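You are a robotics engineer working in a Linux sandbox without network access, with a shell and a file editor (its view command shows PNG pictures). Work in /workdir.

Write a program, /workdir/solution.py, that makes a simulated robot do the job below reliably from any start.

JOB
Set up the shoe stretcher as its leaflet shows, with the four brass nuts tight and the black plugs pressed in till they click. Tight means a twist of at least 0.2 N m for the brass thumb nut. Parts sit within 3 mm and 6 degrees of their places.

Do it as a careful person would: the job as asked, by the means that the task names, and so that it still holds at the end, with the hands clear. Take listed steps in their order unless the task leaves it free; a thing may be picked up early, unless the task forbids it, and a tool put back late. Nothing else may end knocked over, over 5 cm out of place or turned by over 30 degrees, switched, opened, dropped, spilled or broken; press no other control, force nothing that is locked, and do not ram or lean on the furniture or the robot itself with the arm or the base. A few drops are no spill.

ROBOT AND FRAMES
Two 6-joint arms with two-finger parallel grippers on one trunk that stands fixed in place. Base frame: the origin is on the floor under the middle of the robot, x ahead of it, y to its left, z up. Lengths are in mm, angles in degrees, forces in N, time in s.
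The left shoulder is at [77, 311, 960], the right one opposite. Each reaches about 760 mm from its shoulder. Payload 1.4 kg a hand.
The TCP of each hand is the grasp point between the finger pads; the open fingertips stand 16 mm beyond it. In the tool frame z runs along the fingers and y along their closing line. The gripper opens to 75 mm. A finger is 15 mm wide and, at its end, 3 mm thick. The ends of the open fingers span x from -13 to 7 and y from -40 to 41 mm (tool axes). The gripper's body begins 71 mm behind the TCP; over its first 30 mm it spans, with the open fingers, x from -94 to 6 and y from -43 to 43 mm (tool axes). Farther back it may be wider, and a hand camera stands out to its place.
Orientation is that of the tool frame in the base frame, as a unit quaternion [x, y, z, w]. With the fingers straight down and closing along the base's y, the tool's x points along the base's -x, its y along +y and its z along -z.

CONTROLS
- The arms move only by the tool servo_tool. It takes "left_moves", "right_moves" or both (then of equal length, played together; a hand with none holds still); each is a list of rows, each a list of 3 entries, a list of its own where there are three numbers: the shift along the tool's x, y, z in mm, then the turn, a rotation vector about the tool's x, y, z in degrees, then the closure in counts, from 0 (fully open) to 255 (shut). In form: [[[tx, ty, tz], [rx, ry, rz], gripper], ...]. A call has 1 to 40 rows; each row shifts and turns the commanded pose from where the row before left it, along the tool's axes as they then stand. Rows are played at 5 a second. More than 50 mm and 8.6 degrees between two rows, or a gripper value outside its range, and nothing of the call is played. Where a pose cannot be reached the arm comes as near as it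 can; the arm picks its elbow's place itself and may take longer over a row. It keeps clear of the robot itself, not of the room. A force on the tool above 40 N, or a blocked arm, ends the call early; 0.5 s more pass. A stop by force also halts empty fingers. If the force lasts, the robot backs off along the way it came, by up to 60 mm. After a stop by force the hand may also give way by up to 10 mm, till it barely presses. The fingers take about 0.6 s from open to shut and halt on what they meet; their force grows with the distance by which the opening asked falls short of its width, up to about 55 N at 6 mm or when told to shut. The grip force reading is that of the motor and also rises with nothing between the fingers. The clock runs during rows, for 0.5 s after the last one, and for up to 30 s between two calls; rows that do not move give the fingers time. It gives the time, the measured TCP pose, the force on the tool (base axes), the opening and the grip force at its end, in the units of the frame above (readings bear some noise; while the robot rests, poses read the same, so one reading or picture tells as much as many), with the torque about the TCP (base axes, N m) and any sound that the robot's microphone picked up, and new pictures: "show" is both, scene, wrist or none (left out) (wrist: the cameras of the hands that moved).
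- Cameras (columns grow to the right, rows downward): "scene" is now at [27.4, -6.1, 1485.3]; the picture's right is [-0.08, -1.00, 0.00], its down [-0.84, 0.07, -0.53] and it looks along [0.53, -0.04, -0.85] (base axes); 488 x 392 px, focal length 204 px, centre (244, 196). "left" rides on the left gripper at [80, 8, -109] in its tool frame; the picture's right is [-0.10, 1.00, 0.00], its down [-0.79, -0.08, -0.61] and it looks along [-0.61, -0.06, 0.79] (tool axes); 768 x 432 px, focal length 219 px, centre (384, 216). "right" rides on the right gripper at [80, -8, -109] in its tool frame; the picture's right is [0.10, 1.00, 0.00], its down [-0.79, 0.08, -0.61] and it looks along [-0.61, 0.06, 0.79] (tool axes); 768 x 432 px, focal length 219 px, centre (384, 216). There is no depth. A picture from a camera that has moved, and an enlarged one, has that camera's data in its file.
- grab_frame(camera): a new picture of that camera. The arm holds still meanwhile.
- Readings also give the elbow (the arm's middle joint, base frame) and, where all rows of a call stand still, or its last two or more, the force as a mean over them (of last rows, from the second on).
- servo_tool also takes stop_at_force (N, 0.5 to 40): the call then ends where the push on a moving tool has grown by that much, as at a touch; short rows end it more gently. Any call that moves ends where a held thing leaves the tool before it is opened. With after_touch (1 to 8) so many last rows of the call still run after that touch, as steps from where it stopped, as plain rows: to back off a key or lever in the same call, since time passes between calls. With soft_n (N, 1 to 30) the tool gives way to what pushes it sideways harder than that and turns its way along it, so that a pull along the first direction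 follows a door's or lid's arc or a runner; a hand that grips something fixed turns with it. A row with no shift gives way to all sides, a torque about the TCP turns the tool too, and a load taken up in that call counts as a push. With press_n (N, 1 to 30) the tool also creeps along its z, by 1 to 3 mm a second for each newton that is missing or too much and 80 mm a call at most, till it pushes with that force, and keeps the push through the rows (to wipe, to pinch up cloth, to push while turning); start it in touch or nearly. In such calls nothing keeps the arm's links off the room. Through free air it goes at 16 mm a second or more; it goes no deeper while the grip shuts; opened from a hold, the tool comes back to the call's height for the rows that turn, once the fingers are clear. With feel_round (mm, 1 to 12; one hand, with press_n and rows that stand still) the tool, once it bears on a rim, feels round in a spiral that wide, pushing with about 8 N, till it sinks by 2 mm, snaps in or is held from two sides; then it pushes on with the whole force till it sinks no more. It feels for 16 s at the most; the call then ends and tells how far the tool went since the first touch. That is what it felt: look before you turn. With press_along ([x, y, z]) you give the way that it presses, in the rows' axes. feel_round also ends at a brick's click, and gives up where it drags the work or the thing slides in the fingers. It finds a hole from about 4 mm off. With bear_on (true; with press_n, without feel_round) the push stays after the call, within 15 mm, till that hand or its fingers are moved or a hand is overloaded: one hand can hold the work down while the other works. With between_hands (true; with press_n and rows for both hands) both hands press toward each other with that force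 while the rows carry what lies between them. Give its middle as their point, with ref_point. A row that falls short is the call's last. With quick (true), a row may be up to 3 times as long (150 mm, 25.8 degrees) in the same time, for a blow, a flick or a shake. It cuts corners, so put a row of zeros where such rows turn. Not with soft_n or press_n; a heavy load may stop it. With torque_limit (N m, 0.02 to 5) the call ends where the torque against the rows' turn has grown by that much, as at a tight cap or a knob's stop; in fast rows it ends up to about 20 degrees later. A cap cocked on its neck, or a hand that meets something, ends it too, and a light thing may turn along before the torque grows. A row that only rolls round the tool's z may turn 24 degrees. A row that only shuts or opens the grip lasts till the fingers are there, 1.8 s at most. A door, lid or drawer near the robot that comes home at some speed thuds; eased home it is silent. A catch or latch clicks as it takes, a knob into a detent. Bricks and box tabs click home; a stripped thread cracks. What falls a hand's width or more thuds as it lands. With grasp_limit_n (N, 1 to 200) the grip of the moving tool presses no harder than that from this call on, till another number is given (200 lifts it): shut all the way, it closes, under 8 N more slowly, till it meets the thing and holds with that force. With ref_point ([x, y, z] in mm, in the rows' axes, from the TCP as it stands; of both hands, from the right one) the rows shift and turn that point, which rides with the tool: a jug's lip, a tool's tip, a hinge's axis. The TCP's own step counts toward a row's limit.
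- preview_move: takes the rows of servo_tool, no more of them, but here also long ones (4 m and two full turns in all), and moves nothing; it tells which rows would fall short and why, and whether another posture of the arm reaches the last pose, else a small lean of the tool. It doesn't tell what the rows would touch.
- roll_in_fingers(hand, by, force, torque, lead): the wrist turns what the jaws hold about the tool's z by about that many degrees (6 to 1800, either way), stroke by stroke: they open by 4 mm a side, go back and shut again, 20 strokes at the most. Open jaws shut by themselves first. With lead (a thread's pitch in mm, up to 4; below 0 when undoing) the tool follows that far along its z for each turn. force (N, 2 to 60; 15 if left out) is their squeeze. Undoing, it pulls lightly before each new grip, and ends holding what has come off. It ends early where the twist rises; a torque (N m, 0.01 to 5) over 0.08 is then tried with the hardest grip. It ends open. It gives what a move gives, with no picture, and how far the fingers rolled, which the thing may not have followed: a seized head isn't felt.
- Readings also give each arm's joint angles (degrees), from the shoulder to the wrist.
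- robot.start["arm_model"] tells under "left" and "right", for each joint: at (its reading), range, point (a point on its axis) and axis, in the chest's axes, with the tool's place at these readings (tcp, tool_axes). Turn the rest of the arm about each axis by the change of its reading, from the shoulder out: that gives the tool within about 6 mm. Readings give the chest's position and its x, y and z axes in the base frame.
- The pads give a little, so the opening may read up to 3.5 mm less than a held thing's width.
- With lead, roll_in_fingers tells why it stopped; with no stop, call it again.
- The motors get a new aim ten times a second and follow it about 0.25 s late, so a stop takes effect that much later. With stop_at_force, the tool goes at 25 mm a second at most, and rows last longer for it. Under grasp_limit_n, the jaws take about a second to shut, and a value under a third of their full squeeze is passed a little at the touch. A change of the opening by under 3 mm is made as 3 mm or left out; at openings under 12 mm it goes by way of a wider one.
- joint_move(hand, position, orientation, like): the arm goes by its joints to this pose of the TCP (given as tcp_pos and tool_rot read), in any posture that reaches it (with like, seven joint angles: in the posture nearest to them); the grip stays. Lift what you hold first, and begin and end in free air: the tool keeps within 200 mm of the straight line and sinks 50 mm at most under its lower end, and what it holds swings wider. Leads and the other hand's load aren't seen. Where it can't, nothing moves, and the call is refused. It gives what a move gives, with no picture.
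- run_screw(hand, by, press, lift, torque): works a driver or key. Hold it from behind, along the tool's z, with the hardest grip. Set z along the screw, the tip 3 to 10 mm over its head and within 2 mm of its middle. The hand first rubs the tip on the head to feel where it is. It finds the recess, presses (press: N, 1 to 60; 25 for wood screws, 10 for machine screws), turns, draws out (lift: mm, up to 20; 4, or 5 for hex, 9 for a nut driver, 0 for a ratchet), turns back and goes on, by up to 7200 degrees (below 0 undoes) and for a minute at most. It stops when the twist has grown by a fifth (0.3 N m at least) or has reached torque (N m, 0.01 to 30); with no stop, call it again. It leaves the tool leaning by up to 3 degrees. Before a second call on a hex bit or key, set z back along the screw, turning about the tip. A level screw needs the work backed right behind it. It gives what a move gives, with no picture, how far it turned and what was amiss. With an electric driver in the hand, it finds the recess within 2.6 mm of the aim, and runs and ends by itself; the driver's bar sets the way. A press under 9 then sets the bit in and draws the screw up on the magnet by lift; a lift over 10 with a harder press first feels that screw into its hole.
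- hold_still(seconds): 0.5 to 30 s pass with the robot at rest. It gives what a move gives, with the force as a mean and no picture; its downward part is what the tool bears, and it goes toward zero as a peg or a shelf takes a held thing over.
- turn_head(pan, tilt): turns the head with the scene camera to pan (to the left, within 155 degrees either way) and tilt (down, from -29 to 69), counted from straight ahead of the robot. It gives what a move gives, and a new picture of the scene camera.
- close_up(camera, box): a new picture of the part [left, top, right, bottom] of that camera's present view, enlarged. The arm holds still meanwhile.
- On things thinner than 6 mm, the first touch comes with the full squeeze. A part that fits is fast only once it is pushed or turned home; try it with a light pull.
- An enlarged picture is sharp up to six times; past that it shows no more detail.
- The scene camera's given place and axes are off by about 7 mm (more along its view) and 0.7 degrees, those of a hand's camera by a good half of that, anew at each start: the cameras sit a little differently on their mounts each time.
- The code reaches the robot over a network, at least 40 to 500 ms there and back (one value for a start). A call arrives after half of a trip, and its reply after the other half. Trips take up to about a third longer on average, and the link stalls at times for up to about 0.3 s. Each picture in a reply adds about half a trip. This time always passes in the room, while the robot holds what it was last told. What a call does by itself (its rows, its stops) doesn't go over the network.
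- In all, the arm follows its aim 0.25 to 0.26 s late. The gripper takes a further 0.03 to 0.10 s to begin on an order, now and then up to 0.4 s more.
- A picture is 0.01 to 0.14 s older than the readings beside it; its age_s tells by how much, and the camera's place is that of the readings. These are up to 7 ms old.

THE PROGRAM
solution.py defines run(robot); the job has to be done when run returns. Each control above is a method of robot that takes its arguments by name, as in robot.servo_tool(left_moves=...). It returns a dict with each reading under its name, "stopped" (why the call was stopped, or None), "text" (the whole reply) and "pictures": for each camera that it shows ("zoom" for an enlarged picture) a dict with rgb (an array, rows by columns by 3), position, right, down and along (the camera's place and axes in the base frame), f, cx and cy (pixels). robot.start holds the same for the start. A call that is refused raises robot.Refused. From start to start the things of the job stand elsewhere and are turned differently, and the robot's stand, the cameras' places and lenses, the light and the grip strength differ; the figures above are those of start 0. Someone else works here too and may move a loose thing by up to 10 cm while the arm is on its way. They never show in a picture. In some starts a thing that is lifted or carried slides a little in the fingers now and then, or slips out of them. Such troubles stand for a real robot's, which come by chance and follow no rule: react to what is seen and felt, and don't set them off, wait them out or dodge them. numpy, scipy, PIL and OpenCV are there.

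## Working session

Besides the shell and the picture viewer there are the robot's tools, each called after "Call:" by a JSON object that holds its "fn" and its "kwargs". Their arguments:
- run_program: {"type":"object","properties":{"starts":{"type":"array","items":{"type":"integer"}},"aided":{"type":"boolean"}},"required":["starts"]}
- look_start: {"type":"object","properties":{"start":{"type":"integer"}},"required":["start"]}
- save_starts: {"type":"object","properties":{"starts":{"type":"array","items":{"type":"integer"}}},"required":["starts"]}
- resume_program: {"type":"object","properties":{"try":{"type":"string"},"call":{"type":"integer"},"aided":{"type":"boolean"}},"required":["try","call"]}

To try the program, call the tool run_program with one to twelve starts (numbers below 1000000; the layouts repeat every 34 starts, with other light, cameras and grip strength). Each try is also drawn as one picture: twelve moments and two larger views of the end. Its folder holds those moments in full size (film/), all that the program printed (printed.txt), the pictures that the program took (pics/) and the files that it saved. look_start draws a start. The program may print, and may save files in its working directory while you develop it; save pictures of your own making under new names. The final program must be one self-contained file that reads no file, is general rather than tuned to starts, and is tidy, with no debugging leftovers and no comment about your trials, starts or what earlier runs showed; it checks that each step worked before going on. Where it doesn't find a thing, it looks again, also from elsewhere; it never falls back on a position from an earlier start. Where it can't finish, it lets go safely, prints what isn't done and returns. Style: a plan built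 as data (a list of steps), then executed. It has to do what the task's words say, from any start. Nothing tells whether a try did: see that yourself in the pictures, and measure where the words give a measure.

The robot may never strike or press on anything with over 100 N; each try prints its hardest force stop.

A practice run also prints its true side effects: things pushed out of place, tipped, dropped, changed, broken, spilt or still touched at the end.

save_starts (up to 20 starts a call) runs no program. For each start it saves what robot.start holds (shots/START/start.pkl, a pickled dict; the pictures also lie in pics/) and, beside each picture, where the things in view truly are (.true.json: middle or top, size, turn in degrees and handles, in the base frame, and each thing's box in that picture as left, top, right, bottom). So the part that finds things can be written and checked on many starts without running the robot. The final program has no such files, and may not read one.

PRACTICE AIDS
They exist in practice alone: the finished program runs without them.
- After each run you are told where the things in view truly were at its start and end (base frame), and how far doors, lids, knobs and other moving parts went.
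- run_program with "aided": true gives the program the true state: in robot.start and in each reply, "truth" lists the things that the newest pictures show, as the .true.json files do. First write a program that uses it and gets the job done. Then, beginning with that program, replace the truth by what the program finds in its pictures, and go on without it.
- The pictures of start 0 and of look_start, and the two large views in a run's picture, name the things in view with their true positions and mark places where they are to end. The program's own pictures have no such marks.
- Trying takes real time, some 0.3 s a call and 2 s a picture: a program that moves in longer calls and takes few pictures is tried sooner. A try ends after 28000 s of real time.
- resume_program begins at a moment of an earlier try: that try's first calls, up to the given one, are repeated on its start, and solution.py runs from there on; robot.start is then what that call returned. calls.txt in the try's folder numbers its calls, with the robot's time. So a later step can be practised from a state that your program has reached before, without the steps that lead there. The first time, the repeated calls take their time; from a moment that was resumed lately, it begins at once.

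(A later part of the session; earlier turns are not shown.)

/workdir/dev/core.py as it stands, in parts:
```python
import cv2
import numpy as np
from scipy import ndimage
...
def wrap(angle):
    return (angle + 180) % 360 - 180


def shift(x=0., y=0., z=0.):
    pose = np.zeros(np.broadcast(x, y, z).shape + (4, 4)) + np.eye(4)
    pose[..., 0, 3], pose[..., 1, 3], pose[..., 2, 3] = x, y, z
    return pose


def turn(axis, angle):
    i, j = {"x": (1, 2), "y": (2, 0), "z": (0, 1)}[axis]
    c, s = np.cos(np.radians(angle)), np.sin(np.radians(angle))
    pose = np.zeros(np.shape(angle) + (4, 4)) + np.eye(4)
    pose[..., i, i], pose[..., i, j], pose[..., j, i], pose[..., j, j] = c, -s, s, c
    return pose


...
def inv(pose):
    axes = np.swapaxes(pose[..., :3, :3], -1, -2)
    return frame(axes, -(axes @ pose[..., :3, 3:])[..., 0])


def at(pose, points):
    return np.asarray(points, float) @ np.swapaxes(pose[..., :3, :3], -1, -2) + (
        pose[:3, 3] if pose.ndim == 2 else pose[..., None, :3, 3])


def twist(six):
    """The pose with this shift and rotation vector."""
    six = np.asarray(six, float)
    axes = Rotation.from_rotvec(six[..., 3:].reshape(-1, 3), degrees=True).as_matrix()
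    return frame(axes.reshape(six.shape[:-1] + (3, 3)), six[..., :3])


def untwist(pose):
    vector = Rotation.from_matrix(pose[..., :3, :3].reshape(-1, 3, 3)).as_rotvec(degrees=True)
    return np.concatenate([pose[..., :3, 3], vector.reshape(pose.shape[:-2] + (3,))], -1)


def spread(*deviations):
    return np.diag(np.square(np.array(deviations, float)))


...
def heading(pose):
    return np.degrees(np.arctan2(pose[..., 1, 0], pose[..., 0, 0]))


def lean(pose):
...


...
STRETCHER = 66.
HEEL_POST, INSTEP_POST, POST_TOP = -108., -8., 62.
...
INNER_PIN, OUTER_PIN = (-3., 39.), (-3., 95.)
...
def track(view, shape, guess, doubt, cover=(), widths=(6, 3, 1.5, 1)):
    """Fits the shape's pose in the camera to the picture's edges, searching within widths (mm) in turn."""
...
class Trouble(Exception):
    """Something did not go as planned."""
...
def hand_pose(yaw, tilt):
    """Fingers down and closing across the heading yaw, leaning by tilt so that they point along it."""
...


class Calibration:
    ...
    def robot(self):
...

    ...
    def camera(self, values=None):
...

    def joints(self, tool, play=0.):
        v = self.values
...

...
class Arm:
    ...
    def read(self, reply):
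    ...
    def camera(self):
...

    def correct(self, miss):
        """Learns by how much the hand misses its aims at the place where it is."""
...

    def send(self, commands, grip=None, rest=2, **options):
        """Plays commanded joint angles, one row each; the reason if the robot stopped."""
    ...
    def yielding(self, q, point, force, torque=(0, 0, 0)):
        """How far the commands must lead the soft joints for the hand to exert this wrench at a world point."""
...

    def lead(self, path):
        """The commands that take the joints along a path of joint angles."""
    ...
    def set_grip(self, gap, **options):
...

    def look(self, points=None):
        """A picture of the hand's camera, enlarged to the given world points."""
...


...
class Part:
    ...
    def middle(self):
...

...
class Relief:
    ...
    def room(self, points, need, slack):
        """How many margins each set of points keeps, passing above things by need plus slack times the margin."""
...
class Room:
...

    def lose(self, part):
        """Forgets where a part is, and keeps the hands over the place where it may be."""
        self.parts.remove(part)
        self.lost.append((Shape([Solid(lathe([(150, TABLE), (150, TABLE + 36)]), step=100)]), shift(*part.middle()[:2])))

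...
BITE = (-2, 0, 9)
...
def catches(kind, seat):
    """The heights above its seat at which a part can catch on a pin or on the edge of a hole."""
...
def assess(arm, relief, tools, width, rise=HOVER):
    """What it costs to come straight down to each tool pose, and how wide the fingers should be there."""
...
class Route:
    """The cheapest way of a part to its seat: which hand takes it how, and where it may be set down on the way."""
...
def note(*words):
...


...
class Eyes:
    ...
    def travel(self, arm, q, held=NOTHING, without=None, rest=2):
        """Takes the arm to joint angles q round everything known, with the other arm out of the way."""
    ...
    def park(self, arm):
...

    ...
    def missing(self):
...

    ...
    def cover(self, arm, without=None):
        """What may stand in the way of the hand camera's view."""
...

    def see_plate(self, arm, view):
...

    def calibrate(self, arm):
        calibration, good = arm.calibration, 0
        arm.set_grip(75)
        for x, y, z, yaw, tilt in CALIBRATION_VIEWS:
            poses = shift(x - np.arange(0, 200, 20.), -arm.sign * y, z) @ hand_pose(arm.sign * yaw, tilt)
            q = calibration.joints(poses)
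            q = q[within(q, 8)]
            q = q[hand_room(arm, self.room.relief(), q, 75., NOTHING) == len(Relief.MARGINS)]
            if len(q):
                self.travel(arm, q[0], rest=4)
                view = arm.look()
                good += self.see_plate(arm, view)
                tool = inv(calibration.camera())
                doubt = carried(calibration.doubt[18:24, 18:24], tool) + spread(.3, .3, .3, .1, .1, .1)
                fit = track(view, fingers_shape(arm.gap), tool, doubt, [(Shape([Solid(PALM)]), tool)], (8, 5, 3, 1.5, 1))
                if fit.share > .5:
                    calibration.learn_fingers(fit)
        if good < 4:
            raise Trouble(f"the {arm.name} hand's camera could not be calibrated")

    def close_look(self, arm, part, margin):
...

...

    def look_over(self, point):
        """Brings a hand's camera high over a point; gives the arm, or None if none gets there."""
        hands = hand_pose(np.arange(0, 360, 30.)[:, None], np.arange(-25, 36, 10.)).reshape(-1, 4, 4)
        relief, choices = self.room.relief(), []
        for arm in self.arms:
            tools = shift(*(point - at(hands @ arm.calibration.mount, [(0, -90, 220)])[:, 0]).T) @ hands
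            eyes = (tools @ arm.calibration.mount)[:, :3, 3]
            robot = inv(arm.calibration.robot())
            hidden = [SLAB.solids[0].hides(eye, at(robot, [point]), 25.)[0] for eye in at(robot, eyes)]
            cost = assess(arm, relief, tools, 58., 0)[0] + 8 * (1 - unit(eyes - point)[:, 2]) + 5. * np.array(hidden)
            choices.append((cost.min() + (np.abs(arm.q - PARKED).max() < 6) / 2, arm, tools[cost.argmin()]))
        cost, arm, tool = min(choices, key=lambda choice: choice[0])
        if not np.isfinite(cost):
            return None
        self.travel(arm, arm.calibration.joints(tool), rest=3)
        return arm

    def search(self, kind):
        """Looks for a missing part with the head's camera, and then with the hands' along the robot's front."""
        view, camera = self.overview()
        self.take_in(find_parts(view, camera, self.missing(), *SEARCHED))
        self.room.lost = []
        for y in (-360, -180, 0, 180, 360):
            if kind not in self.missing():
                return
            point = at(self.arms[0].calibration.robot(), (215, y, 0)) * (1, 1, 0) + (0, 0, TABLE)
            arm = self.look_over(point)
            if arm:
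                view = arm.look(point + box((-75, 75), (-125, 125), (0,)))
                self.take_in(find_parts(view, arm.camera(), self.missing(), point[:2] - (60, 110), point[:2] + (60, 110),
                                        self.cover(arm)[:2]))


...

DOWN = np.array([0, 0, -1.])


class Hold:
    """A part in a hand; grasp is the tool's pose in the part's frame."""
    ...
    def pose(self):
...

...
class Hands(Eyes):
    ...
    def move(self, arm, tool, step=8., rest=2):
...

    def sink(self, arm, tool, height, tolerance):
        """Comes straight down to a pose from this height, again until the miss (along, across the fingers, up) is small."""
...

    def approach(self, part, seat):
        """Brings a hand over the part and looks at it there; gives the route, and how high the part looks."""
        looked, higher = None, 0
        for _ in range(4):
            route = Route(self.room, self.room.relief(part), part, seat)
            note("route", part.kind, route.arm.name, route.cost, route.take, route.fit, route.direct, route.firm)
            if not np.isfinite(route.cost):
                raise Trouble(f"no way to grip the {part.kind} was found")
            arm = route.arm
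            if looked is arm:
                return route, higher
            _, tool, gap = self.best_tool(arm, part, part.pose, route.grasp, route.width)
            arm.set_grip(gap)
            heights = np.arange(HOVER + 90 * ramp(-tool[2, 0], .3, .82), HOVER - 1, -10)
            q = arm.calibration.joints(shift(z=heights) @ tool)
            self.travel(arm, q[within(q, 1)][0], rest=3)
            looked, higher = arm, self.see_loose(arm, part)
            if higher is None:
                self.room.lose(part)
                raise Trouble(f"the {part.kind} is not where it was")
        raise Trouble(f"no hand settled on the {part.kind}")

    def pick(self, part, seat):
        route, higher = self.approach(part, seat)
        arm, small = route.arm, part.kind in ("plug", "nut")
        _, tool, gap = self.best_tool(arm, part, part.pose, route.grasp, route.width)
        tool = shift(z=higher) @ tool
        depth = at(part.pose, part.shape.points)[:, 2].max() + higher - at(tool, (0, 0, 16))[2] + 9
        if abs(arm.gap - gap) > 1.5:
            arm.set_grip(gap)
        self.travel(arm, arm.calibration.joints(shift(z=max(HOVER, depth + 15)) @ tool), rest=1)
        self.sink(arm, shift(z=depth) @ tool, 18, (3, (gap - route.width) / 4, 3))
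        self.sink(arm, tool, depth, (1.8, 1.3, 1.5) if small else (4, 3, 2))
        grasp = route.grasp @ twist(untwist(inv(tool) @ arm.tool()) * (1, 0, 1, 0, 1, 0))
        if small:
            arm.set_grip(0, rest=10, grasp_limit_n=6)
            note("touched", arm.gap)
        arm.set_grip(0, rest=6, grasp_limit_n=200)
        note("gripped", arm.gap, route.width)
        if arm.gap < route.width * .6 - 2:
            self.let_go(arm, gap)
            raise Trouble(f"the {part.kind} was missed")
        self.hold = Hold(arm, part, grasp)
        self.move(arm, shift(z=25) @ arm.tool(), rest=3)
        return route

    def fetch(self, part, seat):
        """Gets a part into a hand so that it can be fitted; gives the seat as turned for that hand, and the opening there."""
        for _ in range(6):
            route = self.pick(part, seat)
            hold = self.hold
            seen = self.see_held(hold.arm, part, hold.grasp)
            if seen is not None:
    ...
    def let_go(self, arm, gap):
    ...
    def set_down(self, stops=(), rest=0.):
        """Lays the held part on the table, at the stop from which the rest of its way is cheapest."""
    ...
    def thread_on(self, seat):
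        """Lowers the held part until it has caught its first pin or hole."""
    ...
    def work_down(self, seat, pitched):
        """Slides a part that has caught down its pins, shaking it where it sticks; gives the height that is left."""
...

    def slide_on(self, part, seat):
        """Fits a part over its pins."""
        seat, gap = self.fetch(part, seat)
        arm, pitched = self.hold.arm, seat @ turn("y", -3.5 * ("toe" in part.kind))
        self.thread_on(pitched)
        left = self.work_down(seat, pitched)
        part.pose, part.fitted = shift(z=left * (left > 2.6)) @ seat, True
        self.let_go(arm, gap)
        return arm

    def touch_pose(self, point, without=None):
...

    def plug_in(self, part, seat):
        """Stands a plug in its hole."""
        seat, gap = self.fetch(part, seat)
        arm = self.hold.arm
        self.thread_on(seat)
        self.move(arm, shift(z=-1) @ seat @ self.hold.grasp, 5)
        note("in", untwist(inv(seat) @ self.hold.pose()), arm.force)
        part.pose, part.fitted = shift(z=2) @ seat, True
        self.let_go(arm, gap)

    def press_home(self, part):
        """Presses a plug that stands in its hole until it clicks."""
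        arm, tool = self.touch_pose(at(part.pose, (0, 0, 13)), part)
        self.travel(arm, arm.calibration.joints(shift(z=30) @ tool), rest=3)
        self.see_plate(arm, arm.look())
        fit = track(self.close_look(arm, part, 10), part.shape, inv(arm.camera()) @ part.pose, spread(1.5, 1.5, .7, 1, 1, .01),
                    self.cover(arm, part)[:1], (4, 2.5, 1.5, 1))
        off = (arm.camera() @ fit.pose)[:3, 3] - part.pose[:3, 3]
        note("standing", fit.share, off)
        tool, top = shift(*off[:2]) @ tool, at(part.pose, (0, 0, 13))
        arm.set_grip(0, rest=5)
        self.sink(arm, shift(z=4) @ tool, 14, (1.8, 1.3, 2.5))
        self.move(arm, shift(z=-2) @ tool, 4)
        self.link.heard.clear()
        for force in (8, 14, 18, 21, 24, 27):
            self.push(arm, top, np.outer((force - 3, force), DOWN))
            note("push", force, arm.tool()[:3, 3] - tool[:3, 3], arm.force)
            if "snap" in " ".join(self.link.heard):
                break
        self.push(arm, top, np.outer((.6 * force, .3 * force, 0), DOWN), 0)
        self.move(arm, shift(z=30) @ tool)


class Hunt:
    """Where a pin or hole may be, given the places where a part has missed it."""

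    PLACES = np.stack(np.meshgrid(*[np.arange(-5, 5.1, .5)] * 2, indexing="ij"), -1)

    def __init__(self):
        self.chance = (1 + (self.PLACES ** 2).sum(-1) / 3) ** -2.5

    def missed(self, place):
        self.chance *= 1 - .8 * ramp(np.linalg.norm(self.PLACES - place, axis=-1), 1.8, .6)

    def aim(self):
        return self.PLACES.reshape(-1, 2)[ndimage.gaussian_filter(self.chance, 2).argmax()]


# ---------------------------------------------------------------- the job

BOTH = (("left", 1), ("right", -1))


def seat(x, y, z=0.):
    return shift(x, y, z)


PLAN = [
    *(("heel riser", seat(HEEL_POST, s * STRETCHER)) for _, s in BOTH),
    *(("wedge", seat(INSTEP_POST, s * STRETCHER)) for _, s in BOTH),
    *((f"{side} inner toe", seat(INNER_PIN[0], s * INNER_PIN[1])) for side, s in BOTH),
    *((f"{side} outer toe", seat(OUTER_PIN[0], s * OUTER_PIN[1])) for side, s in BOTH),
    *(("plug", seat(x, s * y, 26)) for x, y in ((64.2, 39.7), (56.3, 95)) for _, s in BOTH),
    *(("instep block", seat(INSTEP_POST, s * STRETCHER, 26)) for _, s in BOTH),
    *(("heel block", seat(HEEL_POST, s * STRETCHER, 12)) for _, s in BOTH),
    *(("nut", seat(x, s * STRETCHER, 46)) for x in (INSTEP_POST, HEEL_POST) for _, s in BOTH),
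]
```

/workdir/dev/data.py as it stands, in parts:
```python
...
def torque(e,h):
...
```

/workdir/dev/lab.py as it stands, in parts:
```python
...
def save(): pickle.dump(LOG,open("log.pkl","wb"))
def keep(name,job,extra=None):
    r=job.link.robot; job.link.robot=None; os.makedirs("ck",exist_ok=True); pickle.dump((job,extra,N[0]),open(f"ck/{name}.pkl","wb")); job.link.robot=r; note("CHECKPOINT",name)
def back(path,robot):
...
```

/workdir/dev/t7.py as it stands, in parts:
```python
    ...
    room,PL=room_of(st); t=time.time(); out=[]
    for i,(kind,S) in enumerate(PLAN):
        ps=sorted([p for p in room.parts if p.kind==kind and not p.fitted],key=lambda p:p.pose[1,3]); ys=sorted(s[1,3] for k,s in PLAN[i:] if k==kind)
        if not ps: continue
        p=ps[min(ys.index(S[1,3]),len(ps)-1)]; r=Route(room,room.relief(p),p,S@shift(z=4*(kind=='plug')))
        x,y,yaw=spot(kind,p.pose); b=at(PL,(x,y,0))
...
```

```bash
cd /workdir
python3 - <<'E'
s=open('src/i_hands.py').read()
s=s.replace('''    def slide_on(self, part, seat):
        """Fits a part over its pins."""
        seat, gap = self.fetch(part, seat)
        arm, pitched = self.hold.arm, seat @ turn("y", -3.5 * ("toe" in part.kind))
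        self.thread_on(pitched)
        left = self.work_down(seat, pitched)
        part.pose, part.fitted = shift(z=left * (left > 2.6)) @ seat, True
        self.let_go(arm, gap)
        return arm
''','''    def slide_on(self, kind, seat):
        """Fits a part over its pins."""
        part = self.choose(kind, seat)
        seat, gap = self.fetch(part, seat)
        arm, pitched = self.hold.arm, seat @ turn("y", -3.5 * ("toe" in kind))
        for _ in range(3):
            self.thread_on(pitched)
            if self.work_down(seat, pitched) < 4:
                break
            self.move(arm, shift(z=catches(kind, seat)[0] + 20) @ pitched @ self.hold.grasp)
        else:
            raise Trouble(f"the {kind} sticks on its pins")
        part.pose, part.fitted = seat, True
        self.let_go(arm, gap)
        self.see_fitted(arm, part)
''')
s=s.replace('''    def plug_in(self, part, seat):
        """Stands a plug in its hole."""
        seat, gap = self.fetch(part, seat)
        arm = self.hold.arm
        self.thread_on(seat)
''','''    def plug_in(self, kind, seat):
        """Stands a plug in its hole."""
        part = self.choose(kind, seat)
        seat, gap = self.fetch(part, seat)
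        arm = self.hold.arm
        self.link.heard.clear()
        self.thread_on(seat)
''')
s=s.replace('''        self.let_go(arm, gap)

    def press_home(self, part):
        """Presses a plug that stands in its hole until it clicks."""
''','''        self.let_go(arm, gap)
        self.see_fitted(arm, part)

    def clicked(self):
        return any("snap" in sound or "click" in sound for sound in self.link.heard)

    def press_home(self, kind, seat):
        """Presses a plug that stands in its hole until it clicks."""
        part = self.room.fitted(kind, seat)
        if self.clicked():
            return
''')
s=s.replace('''        self.link.heard.clear()
        for force in (8, 14, 18, 21, 24, 27):''','''        for force in (8, 14, 18, 21, 24, 27):''')
s=s.replace('''            if "snap" in " ".join(self.link.heard):
                break
''','''            if self.clicked():
                break
''')
s=s.replace('''        self.move(arm, shift(z=30) @ tool)


class Hunt:''','''        self.move(arm, shift(z=30) @ tool)
        if not self.clicked():
            raise Trouble("the plug did not click")
        part.pose = shift(z=-2) @ part.pose

    def longest_stroke(self, part, seat):
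        """The arm and the tool's poses for the longest clockwise turn of a nut."""
        relief, choices = self.room.relief(part), []
        for arm in self.arms:
            shoulder = at(arm.calibration.robot(), (60, -300 * arm.sign, 0))
            yaws = np.degrees(np.arctan2(*(seat[:3, 3] - shoulder)[1::-1])) + np.arange(120, -121, -7.5)
            for tilt in (0, 8, 14, 20, 26, 32, 38):
                hand = hand_pose(0, tilt)
                grasp = shift(-at(hand, BITE)[0], 0, 5.5 - at(hand, [(-5, 0, 16), (6.5, 0, 16)])[:, 2].min()) @ hand
                tools = seat @ turn("z", yaws) @ grasp
                cost = assess(arm, relief, tools, 27., 30)[0]
                for run, in ndimage.find_objects(ndimage.label(cost < 2)[0]):
                    choices.append((len(cost[run]) - tilt / 4 - cost[run].sum() / 2, arm, tools[run]))
        _, arm, tools = max(choices, key=lambda choice: choice[0], default=(0, None, ()))
        if len(tools) < 7:
            raise Trouble("no hand can turn the nut")
        return arm, tools

    def turn_along(self, arm, tools, press=0., **options):
        path = arm.calibration.joints(shift(*-arm.bias) @ tools)
        return arm.send(arm.lead(path) + arm.yielding(path, tools[0, :3, 3], press * DOWN), **options)

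    def grip_nut(self, arm, force):
        arm.set_grip(0, rest=6, grasp_limit_n=force)
        if not 22 < arm.gap < 29:
            raise Trouble("the nut is not between the fingers")

    def run_down(self, arm, tools):
        """One stroke on a nut, and the way back; tells whether the nut has met resistance."""
        self.grip_nut(arm, 35)
        stopped = self.turn_along(arm, tools[1:], 2., torque_limit=.25)
        resists = arm.torque[2] > .35 or bool(stopped)
        note("stroke", stopped, arm.torque[2], arm.gap)
        arm.set_grip(38, rest=3)
        reached = np.abs(wrap(heading(tools) - heading(arm.tool()))).argmin()
        stopped = self.turn_along(arm, tools[reached::-1])
        if stopped:
            raise Trouble(stopped)
        note("back", arm.tool()[:3, 3] - tools[0, :3, 3], arm.bias)
        arm.correct(arm.tool()[:3, 3] - tools[0, :3, 3])
        return resists

    def wind_up(self, arm, tools):
        """Turns a nut on in small steps with the hardest grip; gives the highest twist that the motors read."""
        self.grip_nut(arm, 200)
        most = 0
        for tool in [tool @ twist(untwist(inv(tool) @ following) * part)
                     for tool, following in zip(tools[:6], tools[1:]) for part in (.5, 1)]:
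            if self.turn_along(arm, tool[None]):
                raise Trouble("the arm stopped while tightening")
            most = max(most, arm.torque[2])
            note("wind", arm.torque[2])
            if most > FIRM:
                break
        arm.set_grip(38, rest=3)
        return most

    def tighten(self, kind, seat):
        """Screws a nut down its post until it is tight."""
        part = self.room.fitted(kind, seat)
        arm, tools = self.longest_stroke(part, seat)
        note("strokes", arm.name, len(tools), lean(tools[0]))
        arm.set_grip(40)
        self.travel(arm, arm.calibration.joints(shift(z=30) @ tools[0]), rest=3)
        self.see_plate(arm, arm.look())
        self.see_fitted(arm, part)
        self.sink(arm, tools[0], 30, (2.5, 2.5, 2))
        for _ in range(int(4000 / (7.5 * len(tools))) + 2):
            if self.run_down(arm, tools):
                most = self.wind_up(arm, tools)
                if most > TIGHT:
                    break
                self.turn_along(arm, tools[6::-1])
        else:
            raise Trouble("the nut does not get tight")
        self.let_go(arm, 40)
        part.pose = seat
        self.see_fitted(arm, part)


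class Hunt:''')
s=s.replace('''DOWN = np.array([0, 0, -1.])
''','''DOWN = np.array([0, 0, -1.])
# Readings of the twist on a nut (N m), which include up to 0.2 of the joints' friction: the aim, and the least.
FIRM, TIGHT = .58, .46
''')
s=s.replace('''    def approach(self, part, seat):''','''    def choose(self, kind, seat):
        """The loose part of this kind that is easiest to bring to the seat."""
        if self.room.lost or not self.room.loose(kind):
            self.search(kind)
        parts = self.room.loose(kind)
        if len(parts) == 1:
            return parts[0]
        return min(parts, key=lambda part: Route(self.room, self.room.relief(part), part, seat).cost
                   + np.linalg.norm(part.middle() - seat[:3, 3]) / 200)

    def approach(self, part, seat):''')
open('src/i_hands.py','w').write(s)

s=open('src/f_room.py').read()
s=s.replace('''    def lose(self, part):''','''    def loose(self, kind):
        return [part for part in self.parts if part.kind == kind and not part.fitted]

    def fitted(self, kind, seat):
        return min((part for part in self.parts if part.kind == kind and part.fitted),
                   key=lambda part: np.linalg.norm(part.pose[:3, 3] - seat[:3, 3]))

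    def lose(self, part):''')
open('src/f_room.py','w').write(s)

s=open('src/h_job.py').read()
s=s.replace('''    def look_over(self, point):''','''    def see_fitted(self, arm, part):
        """Checks that a part sits where it was put."""
        spin = .01 if part.kind in ("plug", "nut") else 2
        fit = track(self.close_look(arm, part, 10), part.shape, inv(arm.camera()) @ part.pose, spread(1.2, 1.2, 3, 2, 2, spin),
                    self.cover(arm, part), (6, 4, 2.5, 1.5, 1))
        note("fitted", part.kind, fit.share, fit.holes, fit.length, untwist(inv(part.pose) @ arm.camera() @ fit.pose))

    def look_over(self, point):''')
s=s.replace('''            if kind not in self.missing():
                return
''','''            if self.room.loose(kind):
                return
''')
s+='''        if not self.room.loose(kind):
            raise Trouble(f"no {kind} was found")
'''
open('src/h_job.py','w').write(s)

open('src/z_plan.py','w').write('''

# ---------------------------------------------------------------- the job

Step = namedtuple("Step", "title action arguments")
BOTH = (("left", 1), ("right", -1))


def both(action, kind, x, y, z, title):
    """The same step for the left and the right stretcher."""
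    return [Step(f"{title} ({side} stretcher)", action, (kind.format(side), shift(x, sign * y, z))) for side, sign in BOTH]


def in_turn(*lists):
    return [step for steps in zip(*lists) for step in steps]


PLAN = [
    Step("find the plate and the parts", "survey", ()),
    *(Step(f"calibrate the {side} hand", "calibrate", (side,)) for side, _ in BOTH),
    *both("slide_on", "heel riser", HEEL_POST, STRETCHER, 0, "fit the heel riser"),
    *both("slide_on", "wedge", INSTEP_POST, STRETCHER, 0, "fit the spreader wedge"),
    *both("slide_on", "{} inner toe", *INNER_PIN, 0, "fit the inner toe half"),
    *both("slide_on", "{} outer toe", *OUTER_PIN, 0, "fit the outer toe half"),
    *(step for half, x, y in (("inner", 64.2, 39.7), ("outer", 56.3, 95)) for step in in_turn(
        both("plug_in", "plug", x, y, 26, f"stand a plug in the {half} toe half"),
        both("press_home", "plug", x, y, 26, f"press the {half} plug till it clicks"))),
    *both("slide_on", "instep block", INSTEP_POST, STRETCHER, 26, "fit the instep block"),
    *both("slide_on", "heel block", HEEL_POST, STRETCHER, 12, "fit the heel block"),
    *(step for post, x in (("instep", INSTEP_POST), ("heel", HEEL_POST)) for step in in_turn(
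        both("slide_on", "nut", x, STRETCHER, 53.5, f"slip a nut over the {post} post"),
        both("tighten", "nut", x, STRETCHER, 46, f"tighten the {post} nut"))),
]


class Job(Hands):
    """Carries out steps, and gets the hands free again when one goes wrong."""

    ATTEMPTS = 6

    def do(self, step):
        for _ in range(self.ATTEMPTS):
            try:
                getattr(self, step.action)(*step.arguments)
                return True
            except (Trouble, self.link.robot.Refused) as trouble:
                print(f"{step.title}: {trouble}")
                note("TROUBLE", step.title, trouble)
                self.recover()
        return False

    def recover(self):
        """Lays down what is held and opens the fingers."""
        for _ in range(3):
            hold = self.hold
            if hold and hold.arm.gap < .5 * hold.width:
                hold.part.pose, self.hold = hold.pose(), None
                self.room.lose(hold.part)
            elif hold:
                try:
                    self.set_down()
                except (Trouble, self.link.robot.Refused) as trouble:
                    print(f"laying down the {hold.part.kind}: {trouble}")
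        for arm in self.arms:
            if arm.grip == 255 and not self.hold:
                arm.set_grip(arm.gap + 12)

    def withdraw(self):
        for arm in self.arms:
            try:
                self.park(arm)
            except (Trouble, self.link.robot.Refused) as trouble:
                print(f"parking the {arm.name} arm: {trouble}")


def run(robot):
    job, steps = Job(robot), list(PLAN)
    while steps and job.do(steps[0]):
        steps.pop(0)
    job.withdraw()
    print("Not done: " + "; ".join(step.title for step in steps) if steps else "The shoe stretcher is set up.")
''')
s=open('src/a_geometry.py').read()
s=s.replace('import cv2\n','from collections import namedtuple\n\nimport cv2\n',1)
open('src/a_geometry.py','w').write(s)
s=open('src/h_job.py').read()
s=s.replace('''    def calibrate(self, arm):
        calibration, good = arm.calibration, 0
''','''    def calibrate(self, side):
        arm = self.link.arms[side]
        calibration, good = arm.calibration, 0
''')
open('src/h_job.py','w').write(s)
E
python3 build.py && cat >> dev/lab.py <<'E'
def go(robot,ck=None,first=0,last=99):
    """run the plan from a checkpoint, keeping one after every step"""
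    try:
        if ck:
            J,i=back(ck,robot); J.__class__=Job; first=first or i+1
        else: J=Job(robot)
        for i,step in list(enumerate(PLAN))[first:last+1]:
            t=time.process_time(); ok=J.do(step); note("STEP",i,step.title,ok,"clock %.0f cpu %.0f"%(LOG[-1].get("clock",0) if LOG else 0,time.process_time()-t))
            if not ok: print("FAILED",i,step.title); break
            keep(f"s{i}",J,i)
        else: print("DONE")
        J.withdraw()
    except Exception: traceback.print_exc(file=__import__("sys").stdout)
    save()
E
cat > solution.py <<'E'
import sys; sys.path.insert(0,"/workdir/dev")
from lab import *
def run(robot):
    OV["dump"]=(); go(robot,"043_start16/ck/s15",23)
E
cd dev; python3 -c "
from core import *
for i,s in enumerate(PLAN): print(i,s.title)"
```

```text
0 find the plate and the parts
1 calibrate the left hand
2 calibrate the right hand
3 fit the heel riser (left stretcher)
4 fit the heel riser (right stretcher)
5 fit the spreader wedge (left stretcher)
6 fit the spreader wedge (right stretcher)
7 fit the inner toe half (left stretcher)
8 fit the inner toe half (right stretcher)
9 fit the outer toe half (left stretcher)
10 fit the outer toe half (right stretcher)
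11 stand a plug in the inner toe half (left stretcher)
12 press the inner plug till it clicks (left stretcher)
13 stand a plug in the inner toe half (right stretcher)
14 press the inner plug till it clicks (right stretcher)
15 stand a plug in the outer toe half (left stretcher)
16 press the outer plug till it clicks (left stretcher)
17 stand a plug in the outer toe half (right stretcher)
18 press the outer plug till it clicks (right stretcher)
19 fit the instep block (left stretcher)
20 fit the instep block (right stretcher)
21 fit the heel block (left stretcher)
22 fit the heel block (right stretcher)
23 slip a nut over the instep post (left stretcher)
24 tighten the instep nut (left stretcher)
25 slip a nut over the instep post (right stretcher)
26 tighten the instep nut (right stretcher)
27 slip a nut over the heel post (left stretcher)
28 tighten the heel nut (left stretcher)
29 slip a nut over the heel post (right stretcher)
30 tighten the heel nut (right stretcher)
```

Call:
{"fn": "resume_program", "kwargs": {"try": "043_start16", "call": 663}}

```text
start 16: the program ran to its end; ended at 2932 s after 324 calls; force stops 0; side effects: none; picture: runs/048_start16/film.png
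truly, at the start (base frame, mm): left outer toe half middle [494.0, 294.0, 753.0], turned -90.0 degrees; left inner toe half middle [496.0, 222.0, 753.0], turned -86.0 degrees; spreader wedge middle [447.0, 383.0, 753.0], turned 84.0 degrees; instep block middle [598.0, 413.0, 750.0], turned -41.0 degrees; heel riser middle [357.0, 250.0, 746.0], turned -80.0 degrees; heel block middle [255.0, 223.0, 757.0], turned 77.0 degrees; right outer toe half middle [419.0, -256.0, 753.0], turned -100.0 degrees; right inner toe half middle [513.0, -151.0, 753.0], turned -98.0 degrees; spreader wedge middle [538.0, -294.0, 753.0], turned 67.0 degrees; instep block middle [645.0, -247.0, 750.0], turned 172.0 degrees; heel riser middle [352.0, -147.0, 746.0], turned -61.0 degrees; heel block middle [277.0, -246.0, 757.0], turned 104.0 degrees; pressure plug middle [273.0, 330.0, 749.0], turned 180.0 degrees; pressure plug middle [257.0, 104.0, 749.0], turned 61.0 degrees; brass thumb nut middle [459.0, 436.0, 747.0], turned -89.0 degrees; brass thumb nut middle [236.0, 444.0, 747.0], turned -143.0 degrees
truly, at the end (base frame, mm): left outer toe half middle [478.0, 121.0, 771.0], turned -90.0 degrees; left inner toe half middle [481.0, 72.0, 771.0], turned -90.0 degrees; spreader wedge middle [425.0, 96.0, 771.0], turned -91.0 degrees; instep block middle [430.0, 96.0, 794.0], turned -91.0 degrees; heel riser middle [326.0, 96.0, 764.0], turned -92.0 degrees; heel block middle [325.0, 97.0, 787.0], turned -90.0 degrees; right outer toe half middle [478.0, -61.0, 771.0], turned -90.0 degrees; right inner toe half middle [480.0, -13.0, 771.0], turned -90.0 degrees; spreader wedge middle [425.0, -36.0, 771.0], turned -91.0 degrees; instep block middle [431.0, -36.0, 794.0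], turned -91.0 degrees; heel riser middle [326.0, -36.0, 764.0], turned -90.0 degrees; heel block middle [326.0, -36.0, 787.0], turned -90.0 degrees; pressure plug middle [481.0, -65.0, 786.0], turned -162.0 degrees; brass thumb nut middle [316.0, -36.0, 811.0], turned -18.0 degrees; brass thumb nut middle [316.0, 96.0, 811.0], turned 136.0 degrees; pressure plug middle [488.0, -10.0, 786.0], turned -91.0 degrees
DONE
```

```bash
cd /workdir/runs/048_start16 && grep -v -E "CHECK|back|stroke None|sink" notes.txt | cut -c1-200; cat printed.txt
```

```text
663 route nut left 0.75 0.43 0.20 True True
666 loose nut 0.96 0.93 [ 0.4 -1.3 -0.2  0.1  0.1  0. ]
666 route nut left 0.75 0.43 0.20 True True
670 touched 26.60
671 gripped 25.90 27.00
673 held nut 0.95 1.00 [ 0.9  0.2  0.8  0.2  0.6 -0.8]
673 fit cost 0.20
675 plate 0.76 0.78 379.41 [-0.5  0.4 -0.   0.1 -0.1 -0.1]
676 held nut 1.00 1.00 [ 0.2 -0.1 -0.2  0.1 -0.  -1. ]
678 peck [-2.7  0.9 -1. ] [0. 0.] [0. 0. 0.] [ 0.5 -0.2 -0.6] [-0.3  0.6  5.7]
680 peck [ 0.4  0.1 -2.6] [0. 0.] [-1.5  0.5  0. ] [ 0.5 -0.1  0.1] [1.4 0.5 5.5]
681 down 0 3 [ 0.5 -0.7  0.1  0.2 -0.1  0.1] [0.8 0.2 5.5]
684 fitted nut 0.97 0.94 109.36 [ 0.6  0.1 -0.9  0.5  0.4 -0. ]
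684 STEP 23 slip a nut over the instep post (left stretcher) True clock 0 cpu 3
684 strokes left 32 180.00
687 plate 0.82 1.00 360.12 [-0.3  0.   0.1 -0.  -0.  -0.1]
688 fitted nut 0.93 0.88 104.73 [ 1.2  0.2 -1.1  0.9  0.1 -0. ]
727    ! servo_tool stopped in row 18 (left hand): the torque grew by the amount asked; the commanded pose is now the measured one
729 stroke stopped in row 18 (left hand): the torque grew by the amount asked; the commanded pose is now the measured one 0.02 25.50
733 wind 0.48
734 wind 0.59
738 fitted nut 0.97 1.00 109.32 [ 0.6  1.6 -1.6 -0.6  0.1 -0. ]
738 STEP 24 tighten the instep nut (left stretcher) True clock 0 cpu 1
738 route nut right 0.40 0.20 0.20 True True
742 loose nut 0.97 0.94 [-0.   0.3 -2.4  0.  -0.  -0. ]
742 route nut right 0.40 0.20 0.20 True True
752 touched 26.20
753 gripped 25.50 27.00
755 held nut 0.99 1.00 [ 0.3 -0.1  0.7  0.1  0.1 -0.4]
755 fit cost 0.20
757 plate 0.98 0.92 503.77 [-0.9 -0.8  0.1  0.  -0.1 -0.1]
758 held nut 0.96 0.88 [-0.2 -0.   0.3  0.1 -0.2 -0.4]
760 peck [-0.8  1.1 -6.9] [0. 0.] [0. 0. 0.] [ 0.2 -0.   0.2] [-0.1  0.5  2.7]
763 fitted nut 0.98 1.00 110.84 [ 0.5  0.5  0.  -0.3  0.3  0. ]
763 STEP 25 slip a nut over the instep post (right stretcher) True clock 0 cpu 2
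763 strokes right 31 180.00
766 plate 0.98 1.00 455.08 [-0.2  0.2  0.1 -0.1 -0.1 -0. ]
767 fitted nut 0.95 0.94 106.83 [ 0.6  0.2 -0.1 -0.3 -0.1  0. ]
806    ! servo_tool stopped in row 28 (right hand): the torque grew by the amount asked; the commanded pose is now the measured one
808 stroke stopped in row 28 (right hand): the torque grew by the amount asked; the commanded pose is now the measured one 0.05 25.20
812 wind 0.41
813 wind 0.54
814 wind 0.54
815 wind 0.74
819 fitted nut 0.99 1.00 111.96 [-0.7  0.5 -0.1 -0.1 -1.   0. ]
819 STEP 26 tighten the instep nut (right stretcher) True clock 0 cpu 1
819 route nut left 0.40 0.20 0.20 True True
823 loose nut 0.97 1.00 [-0.1  1.3 -0.4  0.1 -0.   0. ]
823 route nut left 0.40 0.20 0.20 True True
827 touched 26.20
828 gripped 25.50 27.00
830 held nut 1.00 1.00 [-0.4  0.3  1.  -0.3  1.1  0.3]
830 fit cost 0.21
832 plate 0.79 0.91 376.54 [-0.5  0.4  0.5 -0.1 -0.1 -0. ]
833 held nut 0.97 1.00 [-0.5 -0.1  0.7 -0.2 -0.2  0.9]
835 peck [-2.1  0.6 -0.5] [0. 0.] [0. 0. 0.] [ 0.6 -0.1  0.2] [0.8 0.6 8.4]
837 peck [-1.1  1.  -0.8] [0. 0.] [-1.2  0.3  0. ] [ 0.6 -0.1  0.1] [0.1 0.3 8.3]
839 peck [ 0.3 -0.4 -2.2] [0.5 0. ] [-1.6  0.7  0. ] [ 0.4 -0.1  0.1] [-0.2  0.7  6.2]
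841 peck [-2.6  1.9 -0.8] [0. 0.] [-1.5  0.6  0. ] [ 0.5 -0.1  0.1] [-1.3  1.7  7.9]
843 peck [ 1.2 -0.3 -6. ] [0. 0.] [-2.3  1.1  0. ] [0.1 0.  0.1] [ 0.3 -0.   2.4]
846 fitted nut 0.93 0.94 105.26 [ 0.5  0.4 -1.9 -0.4  0.3  0. ]
846 STEP 27 slip a nut over the heel post (left stretcher) True clock 0 cpu 2
846 strokes left 32 180.00
849 plate 0.85 1.00 335.34 [-0.5  0.6  0.3 -0.1 -0.  -0.1]
850 fitted nut 0.93 0.94 105.23 [ 0.5 -0.5 -0.5  0.3  0.1  0. ]
889    ! servo_tool stopped in row 17 (left hand): the torque grew by the amount asked; the commanded pose is now the measured one
891 stroke stopped in row 17 (left hand): the torque grew by the amount asked; the commanded pose is now the measured one 0.07 25.50
895 wind 0.52
896 wind 0.48
897 wind 0.53
898 wind 0.44
899 wind 0.46
900 wind 0.64
904 fitted nut 0.96 1.00 108.67 [ 0.3  0.6 -0.6 -0.3  0.3 -0. ]
904 STEP 28 tighten the heel nut (left stretcher) True clock 0 cpu 0
904 route nut left 0.40 0.20 0.20 True True
907 loose nut 0.95 1.00 [-0.4 -0.8  0.3  0.1 -0.  -0. ]
907 route nut left 0.40 0.20 0.20 True True
911 touched 26.20
912 gripped 25.50 27.00
914 held nut 0.99 1.00 [ 1.1  0.3  2.1 -0.1  0.5 -0.9]
914 fit cost 0.20
916 plate 0.94 0.43 516.88 [0.7 0.6 0.1 0.1 0.1 0. ]
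917 held nut 0.96 1.00 [-0.4 -0.1  0.6  0.  -0.3 -0.4]
919 peck [-2.1  1.4 -0.9] [0. 0.] [0. 0. 0.] [ 0.6  0.2 -0.2] [0.1 0.6 6.9]
921 peck [-0.9  0.7 -0.9] [0. 0.] [-1.2  0.8  0. ] [ 0.6  0.1 -0.1] [ 1.  -0.5  7.5]
923 peck [-0.  -0.4 -2.3] [ 0.5 -0.5] [-1.5  1.1  0. ] [ 0.4  0.1 -0.1] [-0.4 -0.1  4.3]
925 peck [ 0.7 -0.7 -2.3] [0.5 0.5] [-1.5  0.9  0. ] [0.3 0.1 0. ] [0.7 0.2 3.8]
927 peck [ 1.  -0.5 -5.5] [-0.5  0. ] [-1.3  0.7  0. ] [ 0.4  0.1 -0.1] [0.6 0.4 2.4]
928 down 0 3 [ 0.6 -0.7  0.1  0.4 -0.1 -0.1] [ 1.8 -1.   7.1]
931 fitted nut 0.96 1.00 108.76 [ 1.4  0.1  0.5  0.5 -0.2 -0. ]
931 STEP 29 slip a nut over the heel post (right stretcher) True clock 0 cpu 1
931 strokes left 32 180.00
934 plate 0.96 1.00 570.97 [-0.4  0.2  0.1 -0.  -0.  -0. ]
935 fitted nut 0.98 1.00 111.05 [ 0.5 -0.3 -0.3  0.6 -0.1 -0. ]
974    ! servo_tool stopped in row 16 (left hand): the torque grew by the amount asked; the commanded pose is now the measured one
976 stroke stopped in row 16 (left hand): the torque grew by the amount asked; the commanded pose is now the measured one 0.03 25.50
980 wind 0.41
981 wind 0.51
982 wind 0.61
986 fitted nut 0.98 1.00 110.90 [ 1.   1.  -0.2 -0.2  0.1  0. ]
986 STEP 30 tighten the heel nut (right stretcher) True clock 0 cpu 1
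DONE
```

```bash
cd /workdir
du -sh runs/048_start16/* | tail -12; ls -la runs/048_start16/ck | head -4; df -h /workdir | tail -1
python3 - <<'E'
s=open('dev/t7.py').read()
s=s.replace('''    for i,(kind,S) in enumerate(PLAN):''','''    PL2=[s.arguments for s in PLAN if s.action in ("slide_on","plug_in")]
    for i,(kind,S) in enumerate(PL2):''').replace("PLAN[i:]","PL2[i:]").replace("S@shift(z=4*(kind=='plug'))","S")
open('dev/t7.py','w').write(s)
E
cd dev; (nohup python3 t7.py $(seq 0 19) > /tmp/plan.txt 2>&1 &) ; cd ..
cat > solution.py <<'E'
import sys; sys.path.insert(0,"/workdir/dev")
from lab import *
def run(robot):
    go(robot)
E
sleep 200; cat /tmp/plan.txt
```

```text
24K	runs/048_start16/calls.txt
90M	runs/048_start16/ck
2.1M	runs/048_start16/film
1.2M	runs/048_start16/film.png
976K	runs/048_start16/log.pkl
12K	runs/048_start16/notes.txt
1.4M	runs/048_start16/ov
16M	runs/048_start16/pics
4.0K	runs/048_start16/printed.txt
4.0K	runs/048_start16/solution.py
total 91216
drwxr-xr-x 2 agent agent     4096 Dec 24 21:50 .
drwxr-xr-x 6 agent agent     4096 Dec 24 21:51 ..
-rw-r--r-- 1 agent agent 11669945 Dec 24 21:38 s23.pkl
/dev/vda        252G  3.1G   79G   4% /
{'heel riser': 190, 'heel block': 504, 'instep block': 600, 'wedge': 908, 'left inner toe': 480, 'right inner toe': 480, 'left outer toe': 480, 'right outer toe': 480, 'plug': 677, 'nut': 100} 156
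0 3s w~9 ot:10
1 3s hr:9 w~9 p~8 p:inf [take inf fit 1.2 at 789,-377,44] ib~12
2 4s p~8
3 5s hr~12 w~11 w~18 [take 15.1 fit 0.2 at 195,-369,18] p~10 p~9 p~8 hb~8 n:17 [take 15.7 fit 0.2 at 199,-69,0]
4 3s p~10 ib~10
5 4s ib~10
6 5s p:inf [take 11.5 fit 1.2 at 262,109,-58] n:11
7 7s hr:inf [take inf fit 0.5 at 284,140,-7] p~11 p~10 hb:inf [take inf fit 0.2 at 192,226,92] n:inf [take inf fit 0.2 at 204,39,0] n:9 n:24 [take 23.1 fit 0.2 at 205,-22,0]
8 4s p~9 ib~8 ib~12
9 4s p~9 ib~10
10 4s p~8 p~13
11 4s p~9 p~10 ib~10
12 4s hr~10 w~13 [take 7.4 fit 0.4 at 754,435,-18] p~10 p~9 p~10 ib~13 [take 7.3 fit 0.4 at 756,-268,-104]
13 4s it~8 p:inf [take inf fit 1.2 at 787,-276,162] ib~8
14 4s hr~26 [take 20.0 fit 0.5 at 207,191,-107]
15 4s hr~28 [take 21.5 fit 0.5 at 398,91,3] ib~10
16 5s p~15 [take 9.1 fit 1.2 at 257,104,-119]
17 5s p~9 hb~10
18 4s p~8
19 5s
```

```bash
cd /workdir && python3 - <<'E'
s=open('dev/lab.py').read()
s=s.replace('''    r=job.link.robot; job.link.robot=None;''','''    for l in job.link.lenses.values(): l.rgb=None
    r=job.link.robot; job.link.robot=None;''')
s=s.replace('''LOG[-1].get("clock",0) if LOG else 0''','''max([l.get("clock",0) for l in LOG[-9:]]+[0])''')
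open('dev/lab.py','w').write(s)
E
```

```text
(no output)
```

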